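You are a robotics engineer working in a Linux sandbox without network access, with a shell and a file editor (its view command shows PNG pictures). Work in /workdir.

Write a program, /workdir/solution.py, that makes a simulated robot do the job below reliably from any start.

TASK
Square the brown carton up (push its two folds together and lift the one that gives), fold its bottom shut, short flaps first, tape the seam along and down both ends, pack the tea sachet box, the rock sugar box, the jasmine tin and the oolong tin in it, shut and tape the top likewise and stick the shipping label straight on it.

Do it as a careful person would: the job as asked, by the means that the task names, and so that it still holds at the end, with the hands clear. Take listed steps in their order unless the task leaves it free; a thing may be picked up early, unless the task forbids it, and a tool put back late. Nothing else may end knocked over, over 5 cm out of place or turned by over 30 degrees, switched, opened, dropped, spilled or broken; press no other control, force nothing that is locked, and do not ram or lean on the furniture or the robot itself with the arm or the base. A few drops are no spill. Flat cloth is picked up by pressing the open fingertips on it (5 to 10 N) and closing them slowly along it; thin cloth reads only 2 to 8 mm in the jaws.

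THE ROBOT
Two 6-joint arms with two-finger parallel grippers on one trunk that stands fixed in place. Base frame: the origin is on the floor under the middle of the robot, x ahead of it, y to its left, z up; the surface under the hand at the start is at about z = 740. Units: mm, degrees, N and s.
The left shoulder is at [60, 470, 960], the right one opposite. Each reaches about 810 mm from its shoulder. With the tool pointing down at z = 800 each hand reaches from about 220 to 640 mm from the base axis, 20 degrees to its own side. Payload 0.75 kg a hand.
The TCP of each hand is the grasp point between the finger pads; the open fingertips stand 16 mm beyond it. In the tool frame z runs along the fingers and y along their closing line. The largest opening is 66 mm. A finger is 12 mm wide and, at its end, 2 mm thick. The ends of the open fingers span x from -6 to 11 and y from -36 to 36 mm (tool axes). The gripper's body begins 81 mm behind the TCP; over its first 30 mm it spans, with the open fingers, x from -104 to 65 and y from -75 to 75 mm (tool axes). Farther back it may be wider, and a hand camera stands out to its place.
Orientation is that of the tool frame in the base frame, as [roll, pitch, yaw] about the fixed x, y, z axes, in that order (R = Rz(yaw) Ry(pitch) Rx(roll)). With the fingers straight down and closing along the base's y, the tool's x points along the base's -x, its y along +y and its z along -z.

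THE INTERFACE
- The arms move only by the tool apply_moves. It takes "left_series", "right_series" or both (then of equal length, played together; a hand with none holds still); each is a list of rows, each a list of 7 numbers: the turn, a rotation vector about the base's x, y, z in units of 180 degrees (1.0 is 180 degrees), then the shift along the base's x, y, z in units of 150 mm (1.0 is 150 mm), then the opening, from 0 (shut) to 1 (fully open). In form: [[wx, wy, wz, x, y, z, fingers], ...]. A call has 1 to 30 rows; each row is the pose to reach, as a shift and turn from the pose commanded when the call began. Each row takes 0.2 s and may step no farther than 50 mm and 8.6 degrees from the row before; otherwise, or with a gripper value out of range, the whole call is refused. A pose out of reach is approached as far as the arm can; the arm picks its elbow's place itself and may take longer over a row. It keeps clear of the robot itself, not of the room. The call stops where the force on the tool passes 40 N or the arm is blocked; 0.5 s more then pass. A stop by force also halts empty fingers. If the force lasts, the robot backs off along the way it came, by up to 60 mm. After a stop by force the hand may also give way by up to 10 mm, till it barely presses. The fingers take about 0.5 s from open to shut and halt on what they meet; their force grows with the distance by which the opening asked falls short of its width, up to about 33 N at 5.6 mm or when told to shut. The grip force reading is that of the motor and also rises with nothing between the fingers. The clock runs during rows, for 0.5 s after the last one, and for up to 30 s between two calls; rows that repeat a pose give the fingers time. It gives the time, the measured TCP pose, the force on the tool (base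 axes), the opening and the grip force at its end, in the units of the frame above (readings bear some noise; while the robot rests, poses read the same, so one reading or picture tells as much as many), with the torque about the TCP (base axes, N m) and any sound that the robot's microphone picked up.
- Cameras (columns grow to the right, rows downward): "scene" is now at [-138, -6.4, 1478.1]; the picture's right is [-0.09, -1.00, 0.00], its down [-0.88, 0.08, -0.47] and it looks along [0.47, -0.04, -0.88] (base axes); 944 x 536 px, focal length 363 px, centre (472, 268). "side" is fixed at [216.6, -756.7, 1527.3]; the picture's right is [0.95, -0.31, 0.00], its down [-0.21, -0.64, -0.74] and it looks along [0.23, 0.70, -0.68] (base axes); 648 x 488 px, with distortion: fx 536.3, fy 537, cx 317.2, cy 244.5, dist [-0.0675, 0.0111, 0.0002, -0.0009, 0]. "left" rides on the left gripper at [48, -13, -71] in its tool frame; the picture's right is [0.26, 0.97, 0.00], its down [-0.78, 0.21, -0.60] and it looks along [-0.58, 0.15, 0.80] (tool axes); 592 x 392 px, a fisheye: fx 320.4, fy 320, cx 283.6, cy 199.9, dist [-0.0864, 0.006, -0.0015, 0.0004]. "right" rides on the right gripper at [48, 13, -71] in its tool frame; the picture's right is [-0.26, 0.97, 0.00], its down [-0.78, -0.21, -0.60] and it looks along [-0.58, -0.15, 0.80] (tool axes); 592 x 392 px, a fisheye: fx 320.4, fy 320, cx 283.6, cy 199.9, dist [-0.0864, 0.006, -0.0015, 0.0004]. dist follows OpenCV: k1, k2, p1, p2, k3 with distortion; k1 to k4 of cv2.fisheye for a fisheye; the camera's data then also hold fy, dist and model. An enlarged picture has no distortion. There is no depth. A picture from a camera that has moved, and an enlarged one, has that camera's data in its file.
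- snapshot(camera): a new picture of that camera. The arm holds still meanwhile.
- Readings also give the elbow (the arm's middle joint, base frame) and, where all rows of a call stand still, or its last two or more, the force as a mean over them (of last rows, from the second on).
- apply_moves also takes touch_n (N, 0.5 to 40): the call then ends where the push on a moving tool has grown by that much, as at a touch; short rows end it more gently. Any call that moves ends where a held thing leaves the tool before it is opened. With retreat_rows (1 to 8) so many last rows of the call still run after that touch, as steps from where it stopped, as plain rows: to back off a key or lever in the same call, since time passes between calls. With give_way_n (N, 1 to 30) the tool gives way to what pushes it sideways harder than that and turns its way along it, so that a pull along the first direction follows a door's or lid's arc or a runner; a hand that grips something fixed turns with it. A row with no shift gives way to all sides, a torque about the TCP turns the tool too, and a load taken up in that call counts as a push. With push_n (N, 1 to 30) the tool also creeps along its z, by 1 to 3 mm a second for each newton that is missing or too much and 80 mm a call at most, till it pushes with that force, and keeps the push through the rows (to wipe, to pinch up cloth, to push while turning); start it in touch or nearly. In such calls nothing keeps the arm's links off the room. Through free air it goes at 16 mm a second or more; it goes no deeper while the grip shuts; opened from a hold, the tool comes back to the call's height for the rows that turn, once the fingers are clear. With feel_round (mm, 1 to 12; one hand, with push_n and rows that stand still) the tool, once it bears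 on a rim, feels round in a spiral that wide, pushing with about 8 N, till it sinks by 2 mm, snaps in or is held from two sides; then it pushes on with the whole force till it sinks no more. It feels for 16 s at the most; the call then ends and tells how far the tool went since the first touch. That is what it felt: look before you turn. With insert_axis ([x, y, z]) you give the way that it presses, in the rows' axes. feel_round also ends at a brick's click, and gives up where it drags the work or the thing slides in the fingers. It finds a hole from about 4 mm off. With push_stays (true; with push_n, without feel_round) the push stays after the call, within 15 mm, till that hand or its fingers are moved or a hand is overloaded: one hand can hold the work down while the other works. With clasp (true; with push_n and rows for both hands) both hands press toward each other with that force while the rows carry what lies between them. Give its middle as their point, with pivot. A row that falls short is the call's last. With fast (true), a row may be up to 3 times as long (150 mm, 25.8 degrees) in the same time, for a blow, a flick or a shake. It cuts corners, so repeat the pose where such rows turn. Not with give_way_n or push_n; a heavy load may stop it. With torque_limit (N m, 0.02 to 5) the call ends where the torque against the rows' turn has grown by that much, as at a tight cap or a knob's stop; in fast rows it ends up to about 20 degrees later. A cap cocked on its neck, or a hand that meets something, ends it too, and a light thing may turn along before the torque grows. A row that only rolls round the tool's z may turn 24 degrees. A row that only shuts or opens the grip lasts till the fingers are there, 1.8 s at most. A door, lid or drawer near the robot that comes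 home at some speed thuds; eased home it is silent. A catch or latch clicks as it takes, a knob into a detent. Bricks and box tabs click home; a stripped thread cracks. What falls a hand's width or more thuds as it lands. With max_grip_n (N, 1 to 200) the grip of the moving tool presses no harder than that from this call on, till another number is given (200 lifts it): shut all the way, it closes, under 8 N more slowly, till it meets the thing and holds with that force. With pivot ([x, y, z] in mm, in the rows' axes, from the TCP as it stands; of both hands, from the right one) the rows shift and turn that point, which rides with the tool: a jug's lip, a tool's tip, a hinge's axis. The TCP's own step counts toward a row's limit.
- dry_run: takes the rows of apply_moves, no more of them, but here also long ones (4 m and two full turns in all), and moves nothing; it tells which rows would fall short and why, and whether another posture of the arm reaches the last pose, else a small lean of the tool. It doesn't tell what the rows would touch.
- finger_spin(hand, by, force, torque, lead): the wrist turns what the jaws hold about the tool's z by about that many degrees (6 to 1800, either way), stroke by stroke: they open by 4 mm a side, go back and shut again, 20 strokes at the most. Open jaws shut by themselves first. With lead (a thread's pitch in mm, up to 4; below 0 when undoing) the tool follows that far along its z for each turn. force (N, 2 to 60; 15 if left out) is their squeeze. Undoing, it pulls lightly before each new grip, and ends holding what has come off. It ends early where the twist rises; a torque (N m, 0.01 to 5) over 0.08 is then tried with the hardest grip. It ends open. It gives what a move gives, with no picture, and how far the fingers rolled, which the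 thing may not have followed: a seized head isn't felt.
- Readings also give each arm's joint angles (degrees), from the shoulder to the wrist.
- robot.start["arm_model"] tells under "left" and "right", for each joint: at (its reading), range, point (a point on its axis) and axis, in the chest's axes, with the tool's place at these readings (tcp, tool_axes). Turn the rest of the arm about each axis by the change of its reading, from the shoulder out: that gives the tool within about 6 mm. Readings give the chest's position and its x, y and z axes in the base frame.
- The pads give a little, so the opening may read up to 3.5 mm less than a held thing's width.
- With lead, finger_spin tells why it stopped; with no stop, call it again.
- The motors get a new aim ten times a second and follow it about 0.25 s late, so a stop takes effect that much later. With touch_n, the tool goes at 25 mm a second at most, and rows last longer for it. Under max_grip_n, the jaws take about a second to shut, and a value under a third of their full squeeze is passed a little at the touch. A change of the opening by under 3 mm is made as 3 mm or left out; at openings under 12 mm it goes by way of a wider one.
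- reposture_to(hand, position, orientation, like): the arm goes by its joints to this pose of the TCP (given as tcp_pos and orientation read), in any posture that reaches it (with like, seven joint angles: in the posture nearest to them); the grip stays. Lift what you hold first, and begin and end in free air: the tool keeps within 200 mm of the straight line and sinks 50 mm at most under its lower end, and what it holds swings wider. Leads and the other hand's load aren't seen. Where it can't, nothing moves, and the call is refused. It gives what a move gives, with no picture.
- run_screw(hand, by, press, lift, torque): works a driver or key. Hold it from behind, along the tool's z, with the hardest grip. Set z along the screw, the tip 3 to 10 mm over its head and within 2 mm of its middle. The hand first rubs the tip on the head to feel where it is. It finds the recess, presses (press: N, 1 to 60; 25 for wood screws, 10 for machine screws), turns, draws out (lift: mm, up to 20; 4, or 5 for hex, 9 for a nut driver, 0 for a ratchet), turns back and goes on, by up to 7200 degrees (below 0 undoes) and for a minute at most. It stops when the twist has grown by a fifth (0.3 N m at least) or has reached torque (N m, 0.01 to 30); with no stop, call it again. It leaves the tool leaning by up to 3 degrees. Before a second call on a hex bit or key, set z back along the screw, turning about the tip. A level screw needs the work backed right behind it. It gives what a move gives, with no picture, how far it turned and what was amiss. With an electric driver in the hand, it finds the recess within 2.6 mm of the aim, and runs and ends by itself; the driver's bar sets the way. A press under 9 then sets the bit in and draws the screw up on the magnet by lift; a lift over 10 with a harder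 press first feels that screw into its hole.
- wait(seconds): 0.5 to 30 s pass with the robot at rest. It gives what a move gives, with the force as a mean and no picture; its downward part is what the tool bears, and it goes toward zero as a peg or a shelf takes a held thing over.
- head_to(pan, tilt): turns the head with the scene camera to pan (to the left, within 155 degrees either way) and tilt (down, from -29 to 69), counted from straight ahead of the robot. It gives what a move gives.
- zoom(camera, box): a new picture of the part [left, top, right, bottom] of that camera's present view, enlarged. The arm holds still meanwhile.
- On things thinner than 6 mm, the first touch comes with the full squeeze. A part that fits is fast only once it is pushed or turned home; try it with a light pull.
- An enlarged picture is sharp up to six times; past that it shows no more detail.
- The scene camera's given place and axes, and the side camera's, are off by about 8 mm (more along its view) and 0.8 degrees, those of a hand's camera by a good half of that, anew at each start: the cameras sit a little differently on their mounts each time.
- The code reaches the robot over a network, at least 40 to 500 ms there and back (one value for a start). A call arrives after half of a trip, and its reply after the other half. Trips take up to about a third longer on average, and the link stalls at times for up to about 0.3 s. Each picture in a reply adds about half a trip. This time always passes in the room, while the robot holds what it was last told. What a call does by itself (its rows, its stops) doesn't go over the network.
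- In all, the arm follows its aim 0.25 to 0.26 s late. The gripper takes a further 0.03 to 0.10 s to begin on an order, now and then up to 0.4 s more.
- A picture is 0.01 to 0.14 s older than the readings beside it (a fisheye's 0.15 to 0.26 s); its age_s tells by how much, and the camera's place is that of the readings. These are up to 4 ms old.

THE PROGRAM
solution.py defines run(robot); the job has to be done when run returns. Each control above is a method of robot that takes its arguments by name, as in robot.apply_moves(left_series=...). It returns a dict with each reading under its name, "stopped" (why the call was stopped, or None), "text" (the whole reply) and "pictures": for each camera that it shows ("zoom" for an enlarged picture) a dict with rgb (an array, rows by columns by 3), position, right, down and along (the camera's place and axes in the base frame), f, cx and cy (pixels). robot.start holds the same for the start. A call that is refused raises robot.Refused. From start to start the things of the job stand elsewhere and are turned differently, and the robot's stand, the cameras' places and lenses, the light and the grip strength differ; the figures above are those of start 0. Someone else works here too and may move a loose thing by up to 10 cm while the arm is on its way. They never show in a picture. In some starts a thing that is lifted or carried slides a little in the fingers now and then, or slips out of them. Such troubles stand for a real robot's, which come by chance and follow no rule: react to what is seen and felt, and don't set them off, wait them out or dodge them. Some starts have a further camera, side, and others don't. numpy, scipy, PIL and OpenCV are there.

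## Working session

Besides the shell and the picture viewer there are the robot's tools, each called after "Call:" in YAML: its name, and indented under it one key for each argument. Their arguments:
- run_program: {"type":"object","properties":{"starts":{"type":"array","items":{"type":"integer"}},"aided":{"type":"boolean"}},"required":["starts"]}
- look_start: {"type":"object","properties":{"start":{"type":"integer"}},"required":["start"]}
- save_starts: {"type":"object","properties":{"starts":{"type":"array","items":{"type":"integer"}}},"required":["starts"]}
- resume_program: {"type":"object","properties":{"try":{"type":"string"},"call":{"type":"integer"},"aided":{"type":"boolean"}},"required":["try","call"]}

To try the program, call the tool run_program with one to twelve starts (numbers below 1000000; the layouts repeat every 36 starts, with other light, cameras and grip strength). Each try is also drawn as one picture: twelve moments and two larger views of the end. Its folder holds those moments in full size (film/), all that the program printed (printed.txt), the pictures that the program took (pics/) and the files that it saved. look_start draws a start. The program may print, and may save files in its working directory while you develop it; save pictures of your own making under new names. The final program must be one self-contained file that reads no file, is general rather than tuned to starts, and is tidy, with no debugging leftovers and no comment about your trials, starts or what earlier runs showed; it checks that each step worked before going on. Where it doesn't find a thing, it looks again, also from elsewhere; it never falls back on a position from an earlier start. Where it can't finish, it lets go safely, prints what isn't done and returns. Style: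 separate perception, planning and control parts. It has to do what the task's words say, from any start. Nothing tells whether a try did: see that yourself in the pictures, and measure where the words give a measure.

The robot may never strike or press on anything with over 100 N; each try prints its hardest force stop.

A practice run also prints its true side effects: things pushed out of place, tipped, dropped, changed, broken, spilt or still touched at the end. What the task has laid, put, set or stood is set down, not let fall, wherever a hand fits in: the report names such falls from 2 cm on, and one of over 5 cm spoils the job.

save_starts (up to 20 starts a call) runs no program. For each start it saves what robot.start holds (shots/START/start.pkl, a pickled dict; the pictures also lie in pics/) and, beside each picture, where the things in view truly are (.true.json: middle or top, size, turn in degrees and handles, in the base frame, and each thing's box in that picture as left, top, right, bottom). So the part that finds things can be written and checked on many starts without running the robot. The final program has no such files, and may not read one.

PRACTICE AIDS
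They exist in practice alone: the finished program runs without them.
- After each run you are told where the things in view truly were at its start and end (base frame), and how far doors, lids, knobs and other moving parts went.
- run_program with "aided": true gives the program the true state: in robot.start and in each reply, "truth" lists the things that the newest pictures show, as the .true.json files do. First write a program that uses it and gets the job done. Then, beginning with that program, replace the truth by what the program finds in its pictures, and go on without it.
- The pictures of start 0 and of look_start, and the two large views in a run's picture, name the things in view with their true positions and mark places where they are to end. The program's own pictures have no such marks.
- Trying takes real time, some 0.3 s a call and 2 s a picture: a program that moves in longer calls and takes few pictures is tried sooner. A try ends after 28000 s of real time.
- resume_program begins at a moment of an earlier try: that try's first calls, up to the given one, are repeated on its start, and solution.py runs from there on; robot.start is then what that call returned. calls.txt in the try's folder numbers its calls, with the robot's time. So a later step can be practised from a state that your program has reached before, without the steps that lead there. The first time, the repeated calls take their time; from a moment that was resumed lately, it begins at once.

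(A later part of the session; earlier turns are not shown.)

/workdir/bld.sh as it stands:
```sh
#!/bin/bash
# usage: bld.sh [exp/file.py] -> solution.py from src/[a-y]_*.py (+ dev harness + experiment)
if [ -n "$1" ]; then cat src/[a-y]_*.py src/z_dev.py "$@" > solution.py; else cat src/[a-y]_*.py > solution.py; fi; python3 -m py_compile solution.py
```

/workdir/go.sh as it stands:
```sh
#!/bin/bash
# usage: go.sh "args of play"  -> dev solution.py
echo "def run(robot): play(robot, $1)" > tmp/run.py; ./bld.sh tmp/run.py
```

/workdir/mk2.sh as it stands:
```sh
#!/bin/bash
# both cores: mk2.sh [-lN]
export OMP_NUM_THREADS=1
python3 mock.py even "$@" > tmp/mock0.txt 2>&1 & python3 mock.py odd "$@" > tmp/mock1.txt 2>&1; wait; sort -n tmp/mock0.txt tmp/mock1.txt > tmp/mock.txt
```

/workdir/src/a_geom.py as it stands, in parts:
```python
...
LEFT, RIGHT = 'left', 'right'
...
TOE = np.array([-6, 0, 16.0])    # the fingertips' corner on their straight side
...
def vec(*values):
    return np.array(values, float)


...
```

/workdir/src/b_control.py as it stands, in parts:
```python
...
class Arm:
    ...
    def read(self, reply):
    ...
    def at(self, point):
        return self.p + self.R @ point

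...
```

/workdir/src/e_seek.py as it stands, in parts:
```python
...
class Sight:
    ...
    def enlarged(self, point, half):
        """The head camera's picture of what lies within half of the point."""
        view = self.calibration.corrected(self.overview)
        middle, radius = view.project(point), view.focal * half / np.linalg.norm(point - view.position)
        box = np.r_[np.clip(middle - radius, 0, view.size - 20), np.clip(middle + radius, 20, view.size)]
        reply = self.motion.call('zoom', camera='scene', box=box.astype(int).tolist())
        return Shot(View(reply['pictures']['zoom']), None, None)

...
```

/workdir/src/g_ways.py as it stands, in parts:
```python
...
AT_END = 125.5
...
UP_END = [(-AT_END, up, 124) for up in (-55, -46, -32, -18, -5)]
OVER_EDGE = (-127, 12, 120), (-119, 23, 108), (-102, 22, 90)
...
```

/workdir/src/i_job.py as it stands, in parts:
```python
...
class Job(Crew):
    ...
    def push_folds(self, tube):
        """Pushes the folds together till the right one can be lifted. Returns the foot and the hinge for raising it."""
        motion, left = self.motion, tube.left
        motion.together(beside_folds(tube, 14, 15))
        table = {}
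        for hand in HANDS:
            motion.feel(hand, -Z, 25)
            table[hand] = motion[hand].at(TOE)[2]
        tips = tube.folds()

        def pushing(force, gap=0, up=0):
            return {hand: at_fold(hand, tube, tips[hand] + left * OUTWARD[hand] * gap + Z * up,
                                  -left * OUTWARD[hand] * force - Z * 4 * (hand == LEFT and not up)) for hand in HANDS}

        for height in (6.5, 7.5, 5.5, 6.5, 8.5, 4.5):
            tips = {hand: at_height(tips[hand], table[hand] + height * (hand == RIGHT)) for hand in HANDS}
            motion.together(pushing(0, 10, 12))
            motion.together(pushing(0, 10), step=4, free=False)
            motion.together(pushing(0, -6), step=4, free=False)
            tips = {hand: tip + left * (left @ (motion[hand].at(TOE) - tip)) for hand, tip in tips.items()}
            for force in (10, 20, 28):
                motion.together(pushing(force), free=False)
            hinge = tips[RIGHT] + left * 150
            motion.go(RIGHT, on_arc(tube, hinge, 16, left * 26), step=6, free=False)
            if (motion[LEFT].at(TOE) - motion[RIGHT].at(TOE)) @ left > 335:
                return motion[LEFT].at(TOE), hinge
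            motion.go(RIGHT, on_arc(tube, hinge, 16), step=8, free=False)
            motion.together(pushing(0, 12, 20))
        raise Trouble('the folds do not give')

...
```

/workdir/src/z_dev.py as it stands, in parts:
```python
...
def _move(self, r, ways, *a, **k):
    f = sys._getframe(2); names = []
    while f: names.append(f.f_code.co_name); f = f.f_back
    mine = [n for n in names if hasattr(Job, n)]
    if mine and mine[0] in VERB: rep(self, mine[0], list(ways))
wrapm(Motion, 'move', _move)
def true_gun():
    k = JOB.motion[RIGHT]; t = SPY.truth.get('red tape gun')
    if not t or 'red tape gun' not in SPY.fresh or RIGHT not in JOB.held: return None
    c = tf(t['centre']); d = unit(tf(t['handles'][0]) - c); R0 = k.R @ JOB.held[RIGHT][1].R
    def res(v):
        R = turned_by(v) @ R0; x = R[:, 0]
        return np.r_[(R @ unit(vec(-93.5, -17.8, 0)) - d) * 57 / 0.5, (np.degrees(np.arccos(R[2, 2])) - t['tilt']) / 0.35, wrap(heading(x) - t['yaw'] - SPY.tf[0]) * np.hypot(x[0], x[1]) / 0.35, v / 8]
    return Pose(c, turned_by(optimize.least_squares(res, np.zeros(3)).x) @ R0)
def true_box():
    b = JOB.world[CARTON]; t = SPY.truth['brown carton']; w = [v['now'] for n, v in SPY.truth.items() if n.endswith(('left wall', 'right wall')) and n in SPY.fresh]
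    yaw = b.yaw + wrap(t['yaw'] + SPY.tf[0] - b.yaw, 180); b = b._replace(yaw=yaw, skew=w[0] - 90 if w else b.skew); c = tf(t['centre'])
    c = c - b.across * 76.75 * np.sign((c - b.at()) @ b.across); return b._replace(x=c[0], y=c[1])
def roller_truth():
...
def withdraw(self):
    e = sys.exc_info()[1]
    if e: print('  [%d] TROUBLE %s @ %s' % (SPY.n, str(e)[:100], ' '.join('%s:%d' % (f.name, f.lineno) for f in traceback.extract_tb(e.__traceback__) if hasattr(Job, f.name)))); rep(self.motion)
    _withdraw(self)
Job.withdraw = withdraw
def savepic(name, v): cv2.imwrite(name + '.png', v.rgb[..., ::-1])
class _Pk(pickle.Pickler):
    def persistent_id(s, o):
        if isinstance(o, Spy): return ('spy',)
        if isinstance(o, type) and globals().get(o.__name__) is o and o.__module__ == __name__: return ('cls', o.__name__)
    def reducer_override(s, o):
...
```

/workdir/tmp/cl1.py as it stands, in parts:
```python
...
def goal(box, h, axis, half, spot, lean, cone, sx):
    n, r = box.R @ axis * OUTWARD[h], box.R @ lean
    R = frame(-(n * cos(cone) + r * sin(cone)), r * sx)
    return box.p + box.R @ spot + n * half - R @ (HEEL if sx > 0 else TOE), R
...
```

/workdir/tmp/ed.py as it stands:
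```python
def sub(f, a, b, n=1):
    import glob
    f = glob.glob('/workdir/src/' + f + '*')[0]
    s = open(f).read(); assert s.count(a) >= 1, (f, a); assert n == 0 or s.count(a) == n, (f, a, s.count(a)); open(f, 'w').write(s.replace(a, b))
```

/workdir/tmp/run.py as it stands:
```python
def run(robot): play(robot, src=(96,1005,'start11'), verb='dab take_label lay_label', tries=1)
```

```bash
cd /workdir && cat src/g_ways.py
```

```text
# ======================================================================================
# Planning: the hands' goals for each handling
# ======================================================================================

def reaching(point, R, opening, force=NO_FORCE, part=TIP):
    """The goal that brings a part of the tool to the point."""
    return Goal(point - R @ part, R, opening, force, part)


def leaning(out, lean):
    """The axes of a hand that points down, with its camera toward out, and that leans that way."""
    return frame(-Z * cos(lean) - out * sin(lean), out)


def raised(goal, by):
    return goal._replace(p=goal.p + Z * by)


def backed(goal, by):
    return goal._replace(p=goal.p - goal.R[:, 2] * by)


def holding(thing, held, opening=0):
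    """The goal at which a thing that is held like this, in the tool's axes, has the given pose."""
    R = thing.R @ held.R.T
    return Goal(thing.p - R @ held.p, R, opening)


def in_tool(goal, thing):
    return Pose(goal.p, goal.R).inverse().place(thing)


def for_both(goal_of):
    """Turns a function that gives one hand's goal into one that gives the pair of goals."""
    return lambda *values, **named: {hand: goal_of(hand, *values, **named) for hand in HANDS}


def shifts(start, end, count=8, pivot=0):
    """The carton at the stations of a move to the end's place and heading; it turns about a point pivot to its left."""
    first, last = (vec(carton.x, carton.y, 0) + toward(carton.yaw + 90) * pivot for carton in (start, end))
    stations = []
    for share in np.linspace(0, 1, count + 1):
        yaw = start.yaw + wrap(end.yaw - start.yaw) * share
        x, y, _ = first + (last - first) * share - toward(yaw + 90) * pivot
        stations.append(start._replace(x=x, y=y, yaw=yaw))
    return stations


def stands_at(carton, place, within):
    return max(np.hypot(carton.x - place.x, carton.y - place.y), 3 * abs(wrap(carton.yaw - place.yaw))) < within


def places(carton, xs, ys, yaws):
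    """The carton at all these places and headings, the nearest to the first ones first."""
    found = sorted(itertools.product(xs, ys, yaws), key=lambda v: np.linalg.norm((vec(*v) - (xs[0], ys[0], yaws[0])) * (1, 1, 3)))
    return [carton._replace(x=x, y=y, yaw=yaw) for x, y, yaw in found]


# ---- The goods

def height_of(good):
    return np.ptp(good.corners()[:, 2])


def grasps(good, leans):
    """How one of the goods lies in the tool when it is taken from above, for each lean."""
    if good.round and abs(good.R[2, 2]) > 0.9:
        lines = [toward(angle) for angle in (0, 90, 45, 135, 22, 112, 67, 157)]
    else:
        lines = [axis for axis, half in zip(good.R.T, good.half) if abs(axis[2]) < 0.1 and half < 30]
    tip = good.p + Z * (height_of(good) / 2 - 20)
    return [in_tool(reaching(tip, leaning(np.cross(line, Z) * sign, lean), 0), good)
            for lean in leans for line in lines for sign in (1, -1)]


def width_in(held):
    return 2 * held.half[0] if held.round and abs(held.R[1, 2]) < 0.5 else 2 * np.abs(held.R[1]) @ held.half


def picking(hand, good, held):
    grasp = holding(good, held, FULL_OPENING)
    return Way(hand, [raised(grasp, 62), grasp])


def carrying(hand, good, held, target):
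    start, end = holding(good, held, FULL_OPENING), holding(target, held, FULL_OPENING)
    return Way(hand, [raised(start, 62), start, raised(start, 62), raised(end, 62), end])


def left_reach(good):
    return np.linalg.norm(flat(good.p - shoulder(LEFT)))


def is_stowed(good, crowding, slack=0):
    """Whether one of the goods is handy for the left hand, and no farther than crowding in the way of the work."""
    x, y, z = good.corners().T + vec(crowding, crowding, 0)[:, None] + vec(slack, slack, 0)[:, None]
    return (z.max() < TABLE + 60 and z.min() < TABLE + 4 and y.min() > 195 and not ((x < 415) & (y < 350)).any()
            and x.min() - crowding > 215 and 200 - slack < left_reach(good) < 555 + slack)


def settings(world, name, xs, ys, best):
    """One of the goods lying flat at these places, those nearest to the best one first."""
    good = world[name]
    attitude = good.R if height_of(good) < 60 else np.eye(3)
    for x, y in sorted(itertools.product(xs, ys), key=lambda spot: np.linalg.norm(vec(*spot) - best)):
        for turn in sorted(range(-150, 181, 30), key=abs):
            yield resting(GOODS[name], attitude, x, y, turn, world.floor(vec(x, y, TABLE)))


def has_room(world, name, target, gap=30):
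    corners, others = target.corners(), world.blocks(name)
    return (min(map(world.inland, corners[::2])) > 22 and stacked(others).distance(corners).min() > gap
            and target.distance(np.vstack([part.corners() for part in others])).min() > gap
            and len({world.floor(corner) for corner in corners[::2]}) == 1)


def removals(world, name, crowding):
    """The hands, grasps and places with which one of the goods can be stowed, or else handed over to the left."""
    good, blocks = world[name], world.blocks(name)
    helds = grasps(good, (6, -6, 16, -16, 26, -26, 36, -36) if height_of(good) < 60 else (45, -45))
    slots = filter(lambda target: is_stowed(target, crowding),
                   settings(world, name, range(260, 620, 15), range(165, 620, 15), (420, 400)))
    handy = filter(lambda target: left_reach(target) < 545,
                   settings(world, name, range(275, 440, 25), range(-20, 90, 25), (375, 30)))
    for hand, targets in ((LEFT, slots), (RIGHT, handy)):
        usable = list(itertools.islice((held for held in helds if rate(picking(hand, good, held), blocks)[0] > 0.5), 6))
        if usable:
            for target in itertools.islice((target for target in targets if has_room(world, name, target)), 150):
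                yield from ((hand, held, target) for held in usable if holding(target, held).R[2, 2] < -0.6)
            return


def dragging(hand, points, lean):
    """Fingertips that come down on the first of the points and pass the others; the hand leans toward its shoulder."""
    goals = [reaching(point, leaning(unit(flat(shoulder(hand) - point)), lean), 20, part=HEEL) for point in points]
    return Way(hand, [raised(goals[0], 50), *goals])


def pulling(good, shift, lean):
    spot = good.p - unit(shift) * 11 + Z * height_of(good) / 2
    return dragging(LEFT, np.linspace(spot, spot + shift, 4), lean)


def pulls(world, name):
    """The shifts and leans with which the left hand can draw one of the goods nearer that lies too far out."""
    good = world[name]
    if left_reach(good) < 555:
        return
    for length, swerve in itertools.product((max(left_reach(good) - 555, 40), 60, 35), (0, 20, -20, 40, -40, 55, -55)):
        shift = rot(Z, swerve) @ unit(flat(shoulder(LEFT) - good.p)) * length / cos(swerve)
        if all(has_room(world, name, good._replace(p=good.p + shift * share), 12) for share in (0.25, 0.5, 0.75, 1)):
            yield from ((shift, lean) for lean in (30, 40, 50))


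# Where each of the goods is set in (along, across), the side of the hand's camera, the hand's lean,
# and how far along it is then shoved, as the hand only fits into the middle of the carton.
Berth = namedtuple('Berth', 'along across side lean shoved')
BERTHS = {TEA: Berth(-26, 0, -1, 6, -48), SUGAR: Berth(26, 0, -1, 6, 53),
          JASMINE: Berth(-5, -31, -1, -6, 0), OOLONG: Berth(5, 31, 1, -6, 0)}


def setting_in(box, held, berth):
    R = leaning(box.across * berth.side, berth.lean)
    good = Pose(np.zeros(3), R).place(held)
    goal = Goal(at_height(box.at(berth.along, berth.across), FLOOR + height_of(good) / 2 + 2) - good.p, R, 0)
    return [goal._replace(p=box.at(28, 25, 120)), raised(goal, 115), raised(goal, 50), goal]


def shoving(box, end):
    """Closed fingers go down behind one of the goods, lean as they push it toward an end, and come out."""
    way = np.sign(end)
    stations = (-20, 60, 0), (-20, 22, 0), (0, 20, 15), (abs(end), 20, 22), (abs(end) - 12, 24, 16), (0, 62, 0), (0, 112, 0)
    return [reaching(at_height(box.at(along * way), FLOOR + up),
                     frame(box.along * way * tan(lean) + box.across * tan(8) - Z, -box.across), 6)
            for along, up, lean in stations]


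# ---- The lying carton

def rim_of(tube):
    """Small balls round the flat carton."""
    sides = [(x, z) for x in np.linspace(-185, 185, 9) for z in np.linspace(-125, 125, 7) if abs(x) > 180 or abs(z) > 120]
    return vec(*[(*tube.pose().at(x, 0, z), 4) for x, z in sides])


def rim_gap(tube, blocks):
    return stacked(blocks).distance(rim_of(tube)[:, :3]).min()


def carried(goal, balls):
    """Balls in the axes of the tool at this goal."""
    return np.column_stack([(balls[:, :3] - goal.p) @ goal.R, balls[:, 3]])


def drags(tube, place, blocks):
    """Ever shorter parts of the flat carton's way to the place: where it gets to, and the ways of both hands."""
    spots = [vec(x, BOARD, z) for x in (-150, -105, -50, 0, 50, 105, 150) for z in (-100, -50, 0, 50, 100)]
    for count in (13, 9, 6, 4):
        stations = shifts(tube, place, 12, -75)[:count]
        middles, ways = vec(*[station.pose().p for station in stations]), []
        for hand in HANDS:
            paths = [vec(*[station.pose().at(*spot) for station in stations]) for spot in spots]
            paths = [path for path in paths if ((path - middles)[:, 1] * OUTWARD[hand]).min() > 95]
            paths.sort(key=lambda path: np.linalg.norm(path.mean(axis=0) - vec(360, 120 * OUTWARD[hand] - 40, TABLE)))
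            options = (dragging(hand, path, lean) for lean in (22, 35, 8) for path in paths[:8])
            ways += itertools.islice((way for way in options if rate(way, blocks)[0] > 0.6), 1)
        if len(ways) == 2 and min(rim_gap(station, blocks) for station in stations) > min(rim_gap(tube, blocks), 0) - 8:
            yield stations[-1], ways


def at_fold(hand, tube, point, force=NO_FORCE, lean=18, part=TOE):
    return reaching(point, leaning(tube.left * OUTWARD[hand], lean), 6.6, force, part)


def left_lean(opened):
    """The left hand leans away as the wall beside it rises."""
    return np.interp(opened, (32, 45, 58, 70), (18, 22, 34, 42))


@for_both
def beside_folds(hand, tube, gap, up):
    lean = left_lean(tube.opened) if hand == LEFT else 18
    return at_fold(hand, tube, tube.folds()[hand] + tube.left * OUTWARD[hand] * gap + Z * up, lean=lean)


def on_arc(tube, hinge, angle, force=NO_FORCE, up=0):
    """The right hand at the fold that rises round the hinge."""
    return at_fold(RIGHT, tube, hinge + 150 * (Z * sin(angle) - tube.left * cos(angle)) + Z * up, force)


def raising_fold(tube, foot, hinge, angle):
    """The left hand backs its fold at the foot while the right one pushes the other fold up."""
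    push, lean = np.interp(angle, (16, 24, 32, 45, 80), (26, 20, 13, 10, 6)), left_lean(angle)
    way = unit(tube.left * (220 + 150 * cos(angle)) - Z * 150 * sin(angle))
    heel = foot + tube.left * 12 * cos(lean) - Z * 1.7
    return {LEFT: at_fold(LEFT, tube, heel, -tube.left * push * (way @ tube.left) - Z, lean, HEEL),
            RIGHT: on_arc(tube, hinge, angle, way * push)}


def squaring_ways(tube):
    """All that the arms have to reach, once the carton lies here, till it stands."""
    hinge, opened = tube.at(-110, 10), tube._replace(opened=86)
    left, right = each_hand(beside_folds(tube, 14, 60), beside_folds(tube, 0, 4))
    return [left, right._replace(goals=right.goals + [on_arc(tube, hinge, angle) for angle in (45, 90, 120, 142)]),
            Way(RIGHT, right.goals[1:], carried(right.goals[1], rim_of(tube))),
            *standing_ways(opened, Box(290, 0, 90))]


@for_both
def pinching_ends(hand, pose, opening, back=0, up=0):
    """The fingers round a bottom short flap of the carton that has this pose."""
    R = pose.R @ frame(Z * cos(44) - Y * sin(44), -Y)
    return Goal(pose.at(110 * OUTWARD[hand], 20, -103 - back) + Z * up, R, opening)


def standing_up(tube, box):
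    """The carton's poses from lying to standing on its top flaps."""
    start, end = tube.pose(), Pose(vec(box.x, box.y, TABLE + 125), frame(-Z, box.along))
    turn = turn_of(end.R @ start.R.T)
    return [start, *[Pose(at_height(start.p + (end.p - start.p) * f, TABLE + 12 + 78 * cos(90 * f) + 125 * sin(90 * f)),
                          turned_by(turn * f) @ start.R) for f in np.linspace(0, 1, 11)], end]


def standing_ways(tube, box):
    poses = standing_up(tube, box)
    return each_hand(pinching_ends(poses[0], 50, 68, 110), pinching_ends(poses[0], 50, 68, 8),
                     *[pinching_ends(pose, 0) for pose in poses], pinching_ends(poses[-1], 40, up=48))


# ---- The standing carton

def pinching_flap(flap, way, box, opening, back=0):
    """The fingers round an upright flap."""
    crease, side = box.creases()[flap]
    return Goal(crease + 52 * rot(side, box.flaps[flap]) @ Z + Z * back, frame(-Z, side * way), opening)


def steadying(box, opening, back=0):
    """The right hand round the corner of the splayed near flap."""
    crease, point = box.on_long_flap(RIGHT, 0, 0, along=-85), box.on_long_flap(RIGHT, box.near, 54, along=-85)
    return backed(Goal(point, frame(unit(crease - point) * cos(35) + box.along * sin(35), box.along), opening), back)


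@for_both
def at_short_flap(hand, box, inward, up, lean=8):
    """Closed fingertips inward of a short flap's crease and above it; the hands lean away from each other."""
    out = box.along * OUTWARD[hand]
    z = box.across * tan(25) - out * tan(lean) - Z
    return reaching(box.at(0, 28, up - 6) + out * (111 - inward), frame(z, np.cross(box.along, z)), 6)


# The stations of the fingers that fold the short flaps: from outside, and as deep as the goods or the walls allow.
SHORT_START = (-45, 120), (-35, 55)
SHORT_FOLD = (0, 55), (25, 50), (42, 30), (42, 5), (40, -16)
SHORT_OVERBEND = (32, -25, 6), (22, -36, 1), (10, -39, -4)
SHORT_LEAVE = (38, -14), (40, 40), (25, 120)


def short_flap_ways(box):
    deep = SHORT_OVERBEND if box.rim == ON_FLAPS else ()
    return each_hand(*[at_short_flap(box, *station) for station in (*SHORT_START, *SHORT_FOLD, *deep, *SHORT_LEAVE)])


def at_long_flap(hand, box, angle, off=4, force=0, lean=38, skew=0, reach=58, along=0):
    """Closed fingertips off a long flap that is folded in by angle."""
    inward = rot(Z, skew) @ box.across * -OUTWARD[hand]
    return reaching(box.on_long_flap(hand, angle, reach, off, along), frame(inward * sin(lean) - Z * cos(lean), box.along),
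                    6, -Z * force)


at_long_flaps = for_both(at_long_flap)
LEAVING_FLAP = (70, 4), (45, 8), (20, 20), (20, 60)  # angle and distance of a finger that lets a long flap spring back
RAIL = vec(17, 0, -73)


def long_flap_ways(box):
    return each_hand(at_long_flaps(box, 0, 40, reach=110), at_long_flaps(box, 0, 25), at_long_flaps(box, 45), at_long_flaps(box, 100))


def railing(box, up, force=0, back=0):
    """The rail of the right hand lies along the seam, where it holds both short flaps down."""
    lean = np.interp(up, (15, 110), (57, 76))
    R = frame(box.across * sin(lean) - Z * cos(lean), -Z)
    return backed(reaching(box.at(0, -19, up - 2), R, 6, -Z * force, RAIL), back)


def far_flap(box, angle, off=4, force=0):
    return at_long_flap(LEFT, box, angle, off - 2, force, lean=50)


def near_flap(box, angle, off=4, force=0):
    return at_long_flap(RIGHT, box, angle, off - 2, force, lean=42, skew=28)


def shutting_ways(box):
    return [Way(LEFT, [raised(far_flap(box, box.far, 45), 80), far_flap(box, box.far, 32), far_flap(box, 0), far_flap(box, 90)]),
            Way(RIGHT, [railing(box, 120), railing(box, 15), railing(box, 3), railing(box, 50, back=35), railing(box, 80, back=110)]),
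            Way(RIGHT, [raised(near_flap(box, box.near, 50), 60), near_flap(box, box.near, 35), near_flap(box, 0), near_flap(box, 90)])]


@for_both
def splaying(hand, box, out, up):
    side = box.across * OUTWARD[hand]
    return reaching(box.at(15 * OUTWARD[hand], 0, up - 2) + side * out, frame(-Z, -side), FULL_OPENING, part=TOE)


def splaying_ways(box):
    return each_hand(splaying(box, 60, 115), splaying(box, 60, 55),
                     *[splaying(box, 75 + 55 * sin(angle), 55 * cos(angle)) for angle in (35, 60, 80, 100)],
                     splaying(box, 122, 10), splaying(box, 100, 50), splaying(box, 95, 110))


def packing_ways(box):
    tin = in_tool(Goal(Z * 17, DOWN), resting(GOODS[JASMINE], np.eye(3), 0, 0, 0, -21))
    return [Way(RIGHT, [steadying(box, 50, 76), steadying(box, 0)]),
            *[Way(LEFT, setting_in(box, tin, berth)) for berth in BERTHS.values()]]


def astride(box, up, opening=FULL_OPENING, force=0):
    """The left hand with a finger on each long flap."""
    return reaching(box.at(75, 0, up), leaning(box.along, 15), opening, -Z * force)


@for_both
def clasping(hand, box, gap=0, force=0, up=0):
    """Hands that point down and hold the shut carton between its ends."""
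    out = box.along * OUTWARD[hand]
    return reaching(box.at(0, 0, up - 32) + out * (113.5 + gap), rot(box.along, -22) @ leaning(out, 12), 60, -out * force, TOE)


def sliding_ways(start, end):
    return each_hand(clasping(start, 14, up=70), *map(clasping, shifts(start, end)), clasping(end, 30, up=70))


@for_both
def flipping(hand, box, angle, gap=0, force=0, up=0):
    """Level hands, rolled by angle, that hold the carton between its ends."""
    out = box.along * OUTWARD[hand]
    return reaching(at_height(box.at(), TABLE + 90 + up) + out * (113.5 + gap), frame(-out, rot(box.along, angle) @ Z),
                    60, -out * force)


def turning_over(start, end, force):
    return [flipping(box, angle, 0, force, 15 + 75 * min(1, 2 * cos(angle)))
            for box, angle in zip(shifts(start, end, 18), np.linspace(90, -90, 19))]


def flipping_ways(start, end):
    return each_hand(flipping(start, 90, 60, up=150), flipping(start, 90, 25), *turning_over(start, end, 0),
                     flipping(end, -90, 25), flipping(end, -90, 60, up=150))


# ---- The tape gun

GUN_GRASP = Pose(vec(-54, -17.8, -4), frame(-Z, X))  # the tool in the gun's axes
GUN_HELD = GUN_GRASP.inverse()


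def at_handle(gun, lean, opening):
    return Goal(gun.at(*GUN_GRASP.p), rot(gun.R[:, 0], lean) @ gun.R @ GUN_GRASP.R, opening)


def raising(gun, held, lean, spin, drag):
    """Goals that raise the gun from lying to hanging, while its nose bears it and is dragged back."""
    ahead = gun.R[:, 0]
    start, bearing = rot(ahead, lean) @ gun.R, rot(Z, spin) @ ahead
    turn = turn_of(frame(np.cross(bearing, Z), bearing * cos(80) - Z * sin(80)) @ start.T)
    goals = []
    for share in np.linspace(0, 1, 11):
        R = turned_by(turn * share) @ start
        tilt = np.degrees(np.arccos(R[2, 2]))
        nose = gun.at(*GUN_NOSE) - ahead * drag * share + Z * (12 * sin(tilt) + 2 * max(0, tilt - 66))
        goals.append(holding(Pose(nose - R @ GUN_NOSE, R), held))
    return goals + [raised(goals[-1], 60)]


def fetching(gun, lean, spin):
    grasp = at_handle(gun, lean, 50)
    return Way(RIGHT, [raised(backed(grasp, 50), 60), backed(grasp, 50), grasp, *raising(gun, GUN_HELD, lean, spin, 100)[1:]],
               bend=-1)


def gun_balls(held):
    return cover(placed(held, GUN_PARTS))


def rolling(box, held, along, up, angle):
    """The gun's roller in the seam's plane; angle is that of its handle over the way that it runs."""
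    R = frame(-box.across, -box.along * cos(angle) - Z * sin(angle)) @ held.R.T
    return reaching(box.at(along, 0, up), R, 0, part=held.at(*GUN_ROLLER))


# The stations of the tape's run, as rolling takes them.
AT_END = 125.5
BEFORE_END = (-170, 80, 110), (-150, -50, 124), (-135, -55, 124)
UP_END = [(-AT_END, up, 124) for up in (-55, -46, -32, -18, -5)]
OVER_EDGE = (-127, 12, 120), (-119, 23, 108), (-102, 22, 90)
FIRST_HALF = [(along, 12, 90) for along in (-102, -90, -65, -40)]
SECOND_HALF = *[(along, 12, 70) for along in (-15, 15, 50, 80)], (100, 12, 65)
OFF_EDGE = (116, 19, 50), (134, 12, 35), (137, -4, 22), (135, -20, 22)
CUTS = [(AT_END, -44, angle) for angle in (34, 42, 48, 54, 60)]
AFTER_END = (150, -55, 50), (170, 60, 65), (100, 120, 70)


def down_end(box):
    """On a low carton, the handle has to rise as the roller goes down, to clear the robot's stand."""
    return [(AT_END, up, np.interp(box.rim + up, (780, 826, 860), (36, 22, 14))) for up in (-16, -26, -37, -48)]


def beside_tape(box, up, force=0):
    """The left hand holds the carton down by its far flap."""
    return at_long_flap(LEFT, box, 90, up + 2, force, reach=22, along=-10)


def taping_ways(box, held=GUN_HELD):
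    stations = *BEFORE_END, *UP_END[-1:], *OVER_EDGE, *SECOND_HALF, *OFF_EDGE, *down_end(box), CUTS[-2], *AFTER_END[:2]
    return [Way(RIGHT, [rolling(box, held, *station) for station in stations], gun_balls(held), -1),
            Way(LEFT, [astride(box, 110), astride(box, 0), astride(box, 45), beside_tape(box, 50), beside_tape(box, 0)])]


def viewing_end(box, pitch, turn, roll):
    """The right hand's camera looks at the end that is turned away from the head."""
    way = rot(Z, turn) @ box.along * cos(pitch) - Z * sin(pitch)
    return reaching(box.at(-LONG / 2, 0, -25), frame(way, rot(way, roll) @ Z), FULL_OPENING, part=vec(-45, 0, 130))


# ---- The label

LABEL_ACROSS = -36  # the label's place beside the seam
LAYING = (-21, 75), (-21, 56), (-27, 42), (-33, 28), (-38, 14), (-40, 6)  # the fingertips, along and up
LEAVING_LABEL = (-55, 8), (-75, 12), (-130, 60)
DABS = (-25, 0), (-48, 22), (-48, -22), (0, -22), (45, -22), (45, 22), (0, 22)
LABEL_GRIPS = [(roll, skew) for skew in (-35, -50, -20, -62, 0, 20) for roll in (1, -1)]


def at_label(point, ahead, grip, opening):
    """The fingers round the end of a label that points ahead; the grip tells the hand's roll and how it is swung."""
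    roll, skew = grip
    return reaching(point, frame(ahead * cos(28) - Z * sin(28), np.cross(Z, ahead) * roll) @ rot(Y, skew * roll), opening)


def at_feeder(feeder, grip, inward, up, opening):
    """The fingertips inward of the label's free end and above it."""
    return at_label(feeder.at(inward - LABEL_HALF[0], 0, LABEL_HEIGHT + up), feeder.R[:, 0], grip, opening)


def laying(box, grip, along, up, opening=0):
    return at_label(box.at(along, LABEL_ACROSS, up), box.along, grip, opening)


def peeling_way(feeder, grip):
    return Way(RIGHT, [at_feeder(feeder, grip, *station, 30) for station in ((-40, 60), (-25, 3), (17, -3), (0, 60), (-20, 130))])


def laying_way(box, grip):
    return Way(RIGHT, [laying(box, grip, *station) for station in ((-21, 130), *LAYING, *LEAVING_LABEL)])


def label_on(box, along=-40, up=0, sag=0):
    """The label on the carton, or over it and sagging from fingertips at that station."""
    ahead = box.along * cos(sag) - Z * sin(sag)
    return Block(box.at(along, LABEL_ACROSS, up) + ahead * 41, frame(np.cross(box.across, ahead), ahead), LABEL_HALF, 'white')


def offset_against(box, wanted, found):
    """Where the carton has to be thought of, so that a label that is held askew comes to lie as wanted."""
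    turn = wrap(heading(wanted.R[:, 1]) - heading(found.R[:, 1]))
    x, y, _ = wanted.p + rot(Z, turn) @ (box.at() - found.p)
    return box._replace(x=x, y=y, yaw=box.yaw + turn)


def dabbing(box, along, across, up, force=0):
    return reaching(box.at(along, LABEL_ACROSS + across, up), frame(-box.along * sin(20) - Z * cos(20), box.across),
                    14, -Z * force)


def dabbing_way(box):
    return Way(LEFT, [dabbing(box, 40, 0, 100), dabbing(box, 40, 0, 0), dabbing(box, -50, 0, 0)])
```

```bash
cd /workdir && grep -n -A3 "^BEFORE_END" tmp/clean_097.py; cat tmp/ed.py; cat src/c_camera.py | sed -n 1,155p
```

```text
1739:BEFORE_END = (-170, 80, 110), (-150, -50, 140), (-135, -55, 140)
1740-UP_END = [(-AT_END, up, 140) for up in (-55, -46, -32, -18, -5)]
1741-OVER_EDGE = (-127, 12, 130), (-119, 23, 110), (-102, 22, 90)
1742-FIRST_HALF = [(along, 12, 90) for along in (-102, -90, -65, -40)]
def sub(f, a, b, n=1):
    import glob
    f = glob.glob('/workdir/src/' + f + '*')[0]
    s = open(f).read(); assert s.count(a) >= 1, (f, a); assert n == 0 or s.count(a) == n, (f, a, s.count(a)); open(f, 'w').write(s.replace(a, b))


# ======================================================================================
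# Perception: pictures and the cameras' calibration
# ======================================================================================

class View:
    """A picture with the place and axes (right, down, along) of its camera."""

    def __init__(self, picture):
        self.rgb = np.ascontiguousarray(picture['rgb'])
        self.position = vec(*picture['position'])
        u, _, v = np.linalg.svd(np.column_stack([picture['right'], picture['down'], picture['along']]))
        self.axes = u @ v
        self.focal = vec(picture['f'], picture.get('fy') or picture['f'])
        self.centre = vec(picture['cx'], picture['cy']) - 0.5
        self.fisheye = vec(*picture['dist']) if picture.get('model') == 'fisheye' else None
        self.size = vec(*self.rgb.shape[1::-1])

    def stretch(self, angle):
        return 1 + sum(k * angle ** (2 * i + 2) for i, k in enumerate(self.fisheye))

    def project(self, points):
        """The pixels of these points; for a point behind the camera, one far outside of the picture."""
        local = (np.asarray(points) - self.position) @ self.axes
        across, ahead = local[..., :2], local[..., 2:]
        if self.fisheye is None:
            return self.centre + self.focal * across / np.maximum(ahead, 1e-2)
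        radius = np.linalg.norm(across, axis=-1, keepdims=True) + 1e-9
        angle = np.arctan2(radius, ahead)
        return self.centre + self.focal * across / radius * angle * self.stretch(np.minimum(angle, 1.4))

    def bearings(self, pixels):
        """The directions of these pixels in the camera's own axes."""
        across = (np.asarray(pixels, float) - self.centre) / self.focal
        radius = np.linalg.norm(across, axis=-1, keepdims=True) + 1e-9
        angle = np.arctan(radius)
        if self.fisheye is not None:
            for _ in range(8):
                angle = radius / self.stretch(angle)
        return np.concatenate([across / radius * np.sin(angle), np.cos(angle)], axis=-1)

    def on_level(self, pixels, z):
        """Where the rays of these pixels meet the level z."""
        rays = self.bearings(pixels) @ self.axes.T
        return self.position + rays * (z - self.position[2]) / np.minimum(rays[..., 2:], -1e-3)

    def shows(self, pixels, border=2):
        return ((pixels >= border) & (pixels <= self.size - 1 - border)).all(axis=-1)


# A picture as it came, the hand that carried its camera (None for the head), and that arm's joint readings.
Shot = namedtuple('Shot', 'view hand q')


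def landmarks(view):
    """Bearings and descriptors of distinctive spots, leaving out the dark parts of the robot."""
    grey = cv2.cvtColor(view.rgb, cv2.COLOR_RGB2GRAY)
    dark = cv2.morphologyEx((view.rgb.max(axis=2) < 0.4 * np.percentile(grey, 90)).astype(np.uint8),
                            cv2.MORPH_OPEN, np.ones((5, 5)))
    spots, marks = cv2.SIFT_create(1200, contrastThreshold=0.02).detectAndCompute(
        grey, 1 - cv2.dilate(dark, np.ones((7, 7))))
    if len(spots) < 12:
        return np.zeros((0, 3)), np.zeros((0, 128), np.float32)
    return view.bearings(vec(*[spot.pt for spot in spots]) - 0.25), np.sqrt(marks / marks.sum(axis=1)[:, None])


def shared(first, second):
    """The bearings of the landmarks that two pictures have in common."""
    none = np.zeros((0, 3)), np.zeros((0, 3))
    if not len(first[0]) or not len(second[0]):
        return none
    likeness = first[1] @ second[1].T
    best = likeness.argmax(axis=1)
    second_best, top = np.partition(likeness, -2, axis=1)[:, -2:].T
    clear = (1 - top < 0.6 * (1 - second_best)) & (likeness.argmax(axis=0)[best] == np.arange(len(best)))
    a, b = first[0][clear], second[0][best[clear]]
    if len(a) < 10:
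        return none
    fits = cv2.findEssentialMat(a[:, :2] / a[:, 2:], b[:, :2] / b[:, 2:], np.eye(3), cv2.RANSAC, 0.999, 0.004)[1]
    return (a[fits[:, 0] > 0], b[fits[:, 0] > 0]) if fits is not None and fits.sum() >= 10 else none


class Calibration:
    """The errors of the joints' readings and of the cameras' mounts.

    They are found as those with which the rays to a landmark from different pictures meet.
    """
    JOINTS = {LEFT: slice(0, 6), RIGHT: slice(6, 12)}
    MOUNTS = {LEFT: slice(12, 18), RIGHT: slice(18, 24), None: slice(24, 30)}
    SPREAD = vec(*[1, 0.5, 0.7, 2.5, 2.5, 2.5] * 2, *[3, 3, 3, 0.3, 0.3, 0.3] * 2, 10, 10, 10, 0.8, 0.8, 0.8)

    def __init__(self):
        self.errors = np.zeros(30)
        self.shots, self.marks, self.pairs = [], [], []

    def offsets(self, hand):
        return self.errors[self.JOINTS[hand]]

    def placed(self, shot, errors):
        """Where the camera truly was."""
        mount = errors[self.MOUNTS[shot.hand]]
        if shot.hand is None:
            return shot.view.position + mount[:3], turned_by(mount[3:]) @ shot.view.axes
        p0, R0 = arm_chain(shot.hand, shot.q)[2:]
        p, R = arm_chain(shot.hand, shot.q + errors[self.JOINTS[shot.hand]])[2:]
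        return p + R @ (R0.T @ (shot.view.position - p0) + mount[:3]), R @ turned_by(mount[3:]) @ R0.T @ shot.view.axes

    def corrected(self, shot):
        view = copy.copy(shot.view)
        view.position, view.axes = self.placed(shot, self.errors)
        return view

    def add(self, shot):
        marks = landmarks(shot.view)
        for index, other in enumerate(self.shots):
            if np.linalg.norm(other.view.position - shot.view.position) > 40:
                self.pairs += [(index, len(self.shots), a, b) for a, b in zip(*shared(self.marks[index], marks))]
        self.shots.append(shot)
        self.marks.append(marks)

    def rays(self, errors, first, second, a, b):
        """For each pair: where its first camera was, the way from there to its second one, and the two rays."""
        places, axes = map(np.array, zip(*[self.placed(shot, errors) for shot in self.shots]))
        return (places[first], places[second] - places[first],
                np.einsum('nij,nj->ni', axes[first], a), np.einsum('nij,nj->ni', axes[second], b))

    def cloud(self):
        """The places of the landmarks that were seen from well apart."""
        start, base, u, v = self.rays(self.errors, *map(np.array, zip(*self.pairs)))
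        normal = np.cross(u, v)
        square = np.sum(normal ** 2, axis=1) + 1e-9
        points = start + u * (np.sum(np.cross(base, v) * normal, axis=1) / square)[:, None]
        return points[(square > 0.04) & (np.sum(base * normal, axis=1) ** 2 < 9 * square)]

    def solve(self):
        """Returns how uncertain the fingertips' places remain."""
        if len(self.pairs) < 100:
            return np.inf
        pairs = [np.array(column) for column in zip(*self.pairs)]

        def misses(errors):
            _, base, u, v = self.rays(errors, *pairs)
            nu, nv = np.cross(base, u), np.cross(base, v)
            return 320 * np.sum(nu * v, axis=1) / np.sqrt(np.sum(nu ** 2 + nv ** 2, axis=1))

        for reach in (30, 15, 8, 4, 2, 1, 0.7, 0.7, 0.7, 0.7):
            now = misses(self.errors)
            slopes = np.column_stack([(misses(self.errors + step) - now) / 0.01 for step in np.eye(30) * 0.01])
            weights = 1 / (1 + (now / reach) ** 2) ** 2
            normal = slopes.T @ (slopes * weights[:, None]) + np.diag(self.SPREAD ** -2)
            self.errors -= np.linalg.solve(normal, slopes.T @ (weights * now) + self.errors / self.SPREAD ** 2)
        doubt = np.sqrt(np.diag(np.linalg.inv(normal)))
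        levers = np.radians([500, 500, 400, 200, 200, 0])
        return max(np.linalg.norm(doubt[part] * levers) for part in self.JOINTS.values())
```

```bash
cd /workdir && python3 - <<'E'
exec(open('tmp/ed.py').read())
sub('i', "(6.5, 7.5, 5.5, 6.5, 8.5, 4.5)", "(7.5, 6.5, 8.5, 7, 5.5, 9.5)")
sub('z', """    if mine and mine[0] in VERB: rep(self, mine[0], list(ways))
""", """    if mine and mine[0] in VERB: rep(self, mine[0], list(ways))
    if mine and mine[0] == 'push_folds':
        f = sys._getframe(2)
        while f.f_code.co_name != 'push_folds': f = f.f_back
        v = f.f_locals
        if 'height' in v:
            L, R = self[LEFT], self[RIGHT]; e = v['left']
            print('[%d] h%.1f ff%.0f R%.1f L%.1f gap%.1f FR%s FL%s %s' % (SPY.n, v['height'], np.linalg.norm(R.goal.force), R.at(TOE)[2] - v['table'][RIGHT], L.at(TOE)[2] - v['table'][LEFT], (L.at(TOE) - R.at(TOE)) @ e,
                  iv((R.force @ e, R.force[2])), iv((L.force @ e, L.force[2])), 'tab %.1f %.1f' % (v['table'][RIGHT], v['table'][LEFT])), file=open('sq.txt', 'a'))
    if mine and mine[0] in ('roll', 'swing_gun') and 'roll' not in VERB:
        o = sys.stdout; sys.stdout = open('roll.txt', 'a'); print(' '.join(self.sounds[-2:]), len(self.sounds), end=''); rep(self, mine[0]); sys.stdout.close(); sys.stdout = o
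    elif mine and mine[0] != 'push_folds':
        o = sys.stdout; sys.stdout = open('moves.txt', 'a'); rep(self, '<'.join(mine[:2]), list(ways)); sys.stdout.close(); sys.stdout = o
""")
sub('z', """; rep(self.motion)
    _withdraw(self)""", """; rep(self.motion)
    if e and 'do not give' not in str(e):
        try: savepic('trouble%d' % SPY.n, self.sight.enlarged(vec(380, -40, 800), 330).view)
        except Exception as x: print('no pic', x)
    if e and 'does not stick' in str(e):
        global BEFORE_END, UP_END, OVER_EDGE
        BEFORE_END = (-170, 80, 110), (-150, -50, 140), (-135, -55, 140); UP_END = [(-AT_END, up, 140) for up in (-55, -46, -32, -18, -5)]; OVER_EDGE = (-127, 12, 130), (-119, 23, 110), (-102, 22, 90)
    _withdraw(self)""")
E
sed -n 1,60p src/e_fit.py; grep -n "def enlarged" -A22 src/*.py | head -40
```

```text
# ======================================================================================
# Perception: fitting shapes to pictures
# ======================================================================================

# The least and the greatest hue, saturation and brightness, where the table is white.
PAINTS = {'card': ((18, 0.25, 0.15), (39, 0.9, 9)), 'orange': ((20, 0.58, 0.2), (37, 1, 9)),
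          'yellow': ((38, 0.42, 0.3), (58, 1, 9)), 'green': ((95, 0.22, 0.15), (165, 1, 9)),
          'purple': ((265, 0.22, 0.1), (325, 1, 9)), 'red': ((-15, 0.42, 0.2), (15, 1, 9)),
          'dark': ((-99, 0, 0), (999, 0.33, 0.45)), 'white': ((-99, 0, 0.62), (999, 0.17, 9))}
WORKTOP = vec(*[(x, y, TABLE) for x in range(230, 750, 12) for y in range(-600, 400, 12)])

Outline = namedtuple('Outline', 'part own points normals inner')
Fit = namedtuple('Fit', 'values share length')  # the share of the outline in view that was found, and its length


def table_colour(view):
    pixels = view.project(WORKTOP)
    colours = view.rgb[tuple(pixels[view.shows(pixels)].astype(int).T[::-1])].astype(float)
    if len(colours) < 100:
        return None
    return np.median(colours[colours.min(axis=1) >= np.percentile(colours.min(axis=1), 70)], axis=0)


class Picture:
    """A view whose pixels are sorted by colour."""

    def __init__(self, view, white):
        self.view = view
        rgb = (cv2.GaussianBlur(view.rgb, (0, 0), 0.7) / white).astype(np.float32)
        self.hsv = cv2.cvtColor(rgb, cv2.COLOR_RGB2HSV)
        self.hsv[..., 0] -= 360 * (self.hsv[..., 0] > 335)
        self.layers = {name: cv2.inRange(self.hsv, *limits).astype(np.float32) / 255 for name, limits in PAINTS.items()}
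        brush = np.ones((int(2.5 * view.focal[0] / max(view.position[2] - TABLE, 250)) * 2 + 1,) * 2)
        card = cv2.morphologyEx(self.layers['card'], cv2.MORPH_OPEN, brush)
        print_or_shade = ((self.hsv[..., 1] > 0.25) | (self.hsv[..., 2] < 0.42)) * (1 - card)
        for paint in ('purple', 'green'):
            solid = cv2.morphologyEx(self.layers[paint], cv2.MORPH_OPEN, np.ones((3, 3)))
            self.layers[paint] = np.maximum(solid, cv2.dilate(solid, brush, iterations=3) * print_or_shade)
        for kind in GOODS.values():
            self.layers[kind.paint] = cv2.morphologyEx(self.layers[kind.paint], cv2.MORPH_CLOSE, brush)
        self.layers['dark'] *= 1 - np.max([self.layers[name] for name in ('card', 'green', 'purple')], axis=0)
        self.layers['shade'] = np.log(self.hsv[..., 2] + 0.05)
        self.layers['tape'] = np.log(rgb + 0.02) @ vec(1.5, -1, 0)  # tape is redder or brighter than card
        self.layers['seen'] = np.ones_like(self.layers['shade'])

    def sample(self, points, *layers):
        pixels = self.view.project(points)
        return [ndimage.map_coordinates(self.layers[name], [pixels[..., 1], pixels[..., 0]], order=1) for name in layers]

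    def patches(self, paint, height, least):
        """The middles of this paint's patches, taken to be at that height, that cover at least so many mm²."""
        mask = cv2.morphologyEx(self.layers[paint].astype(np.uint8), cv2.MORPH_CLOSE, np.ones((3, 3)))
        _, _, stats, middles = cv2.connectedComponentsWithStats(mask)
        points = self.view.on_level(middles, height)
        areas = stats[:, 4] * (np.linalg.norm(points - self.view.position, axis=1) / self.view.focal[0]) ** 2
        return [points[k] for k in np.argsort(-areas) if k and areas[k] > least]


src/e_seek.py:183:    def enlarged(self, point, half):
src/e_seek.py-184-        """The head camera's picture of what lies within half of the point."""
src/e_seek.py-185-        view = self.calibration.corrected(self.overview)
src/e_seek.py-186-        middle, radius = view.project(point), view.focal * half / np.linalg.norm(point - view.position)
src/e_seek.py-187-        box = np.r_[np.clip(middle - radius, 0, view.size - 20), np.clip(middle + radius, 20, view.size)]
src/e_seek.py-188-        reply = self.motion.call('zoom', camera='scene', box=box.astype(int).tolist())
src/e_seek.py-189-        return Shot(View(reply['pictures']['zoom']), None, None)
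src/e_seek.py-190-
src/e_seek.py-191-    def balance(self):
src/e_seek.py-192-        """Takes each camera's white from how the table looked to it."""
src/e_seek.py-193-        for hand in (None, *HANDS):
src/e_seek.py-194-            colours = [table_colour(self.calibration.corrected(shot)) for shot in self.calibration.shots if shot.hand == hand]
src/e_seek.py-195-            self.whites[hand] = np.median([colour for colour in colours if colour is not None], axis=0)
src/e_seek.py-196-
src/e_seek.py-197-    def picture(self, shot):
src/e_seek.py-198-        return Picture(self.calibration.corrected(shot), self.whites[shot.hand])
src/e_seek.py-199-
src/e_seek.py-200-    def pictures(self, point, half, hands=()):
src/e_seek.py-201-        return [self.picture(shot) for shot in (*map(self.shot, hands), self.enlarged(point, half))]
src/e_seek.py-202-
src/e_seek.py-203-
src/e_seek.py-204-class World(dict):
src/e_seek.py-205-    """Where the things that lie about were last seen, by their names."""
```

```bash
cd /workdir && ./go.sh "tries=3" && (nohup ./mk2.sh > /dev/null 2>&1 &) ; (nohup sh -c 'for i in 1 2 3 4 5 6; do sleep 400; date; top -bn1 | head -14; ls runs | tail -2; done' > tmp/top.txt 2>&1 &)
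```

```text
(no output)
```

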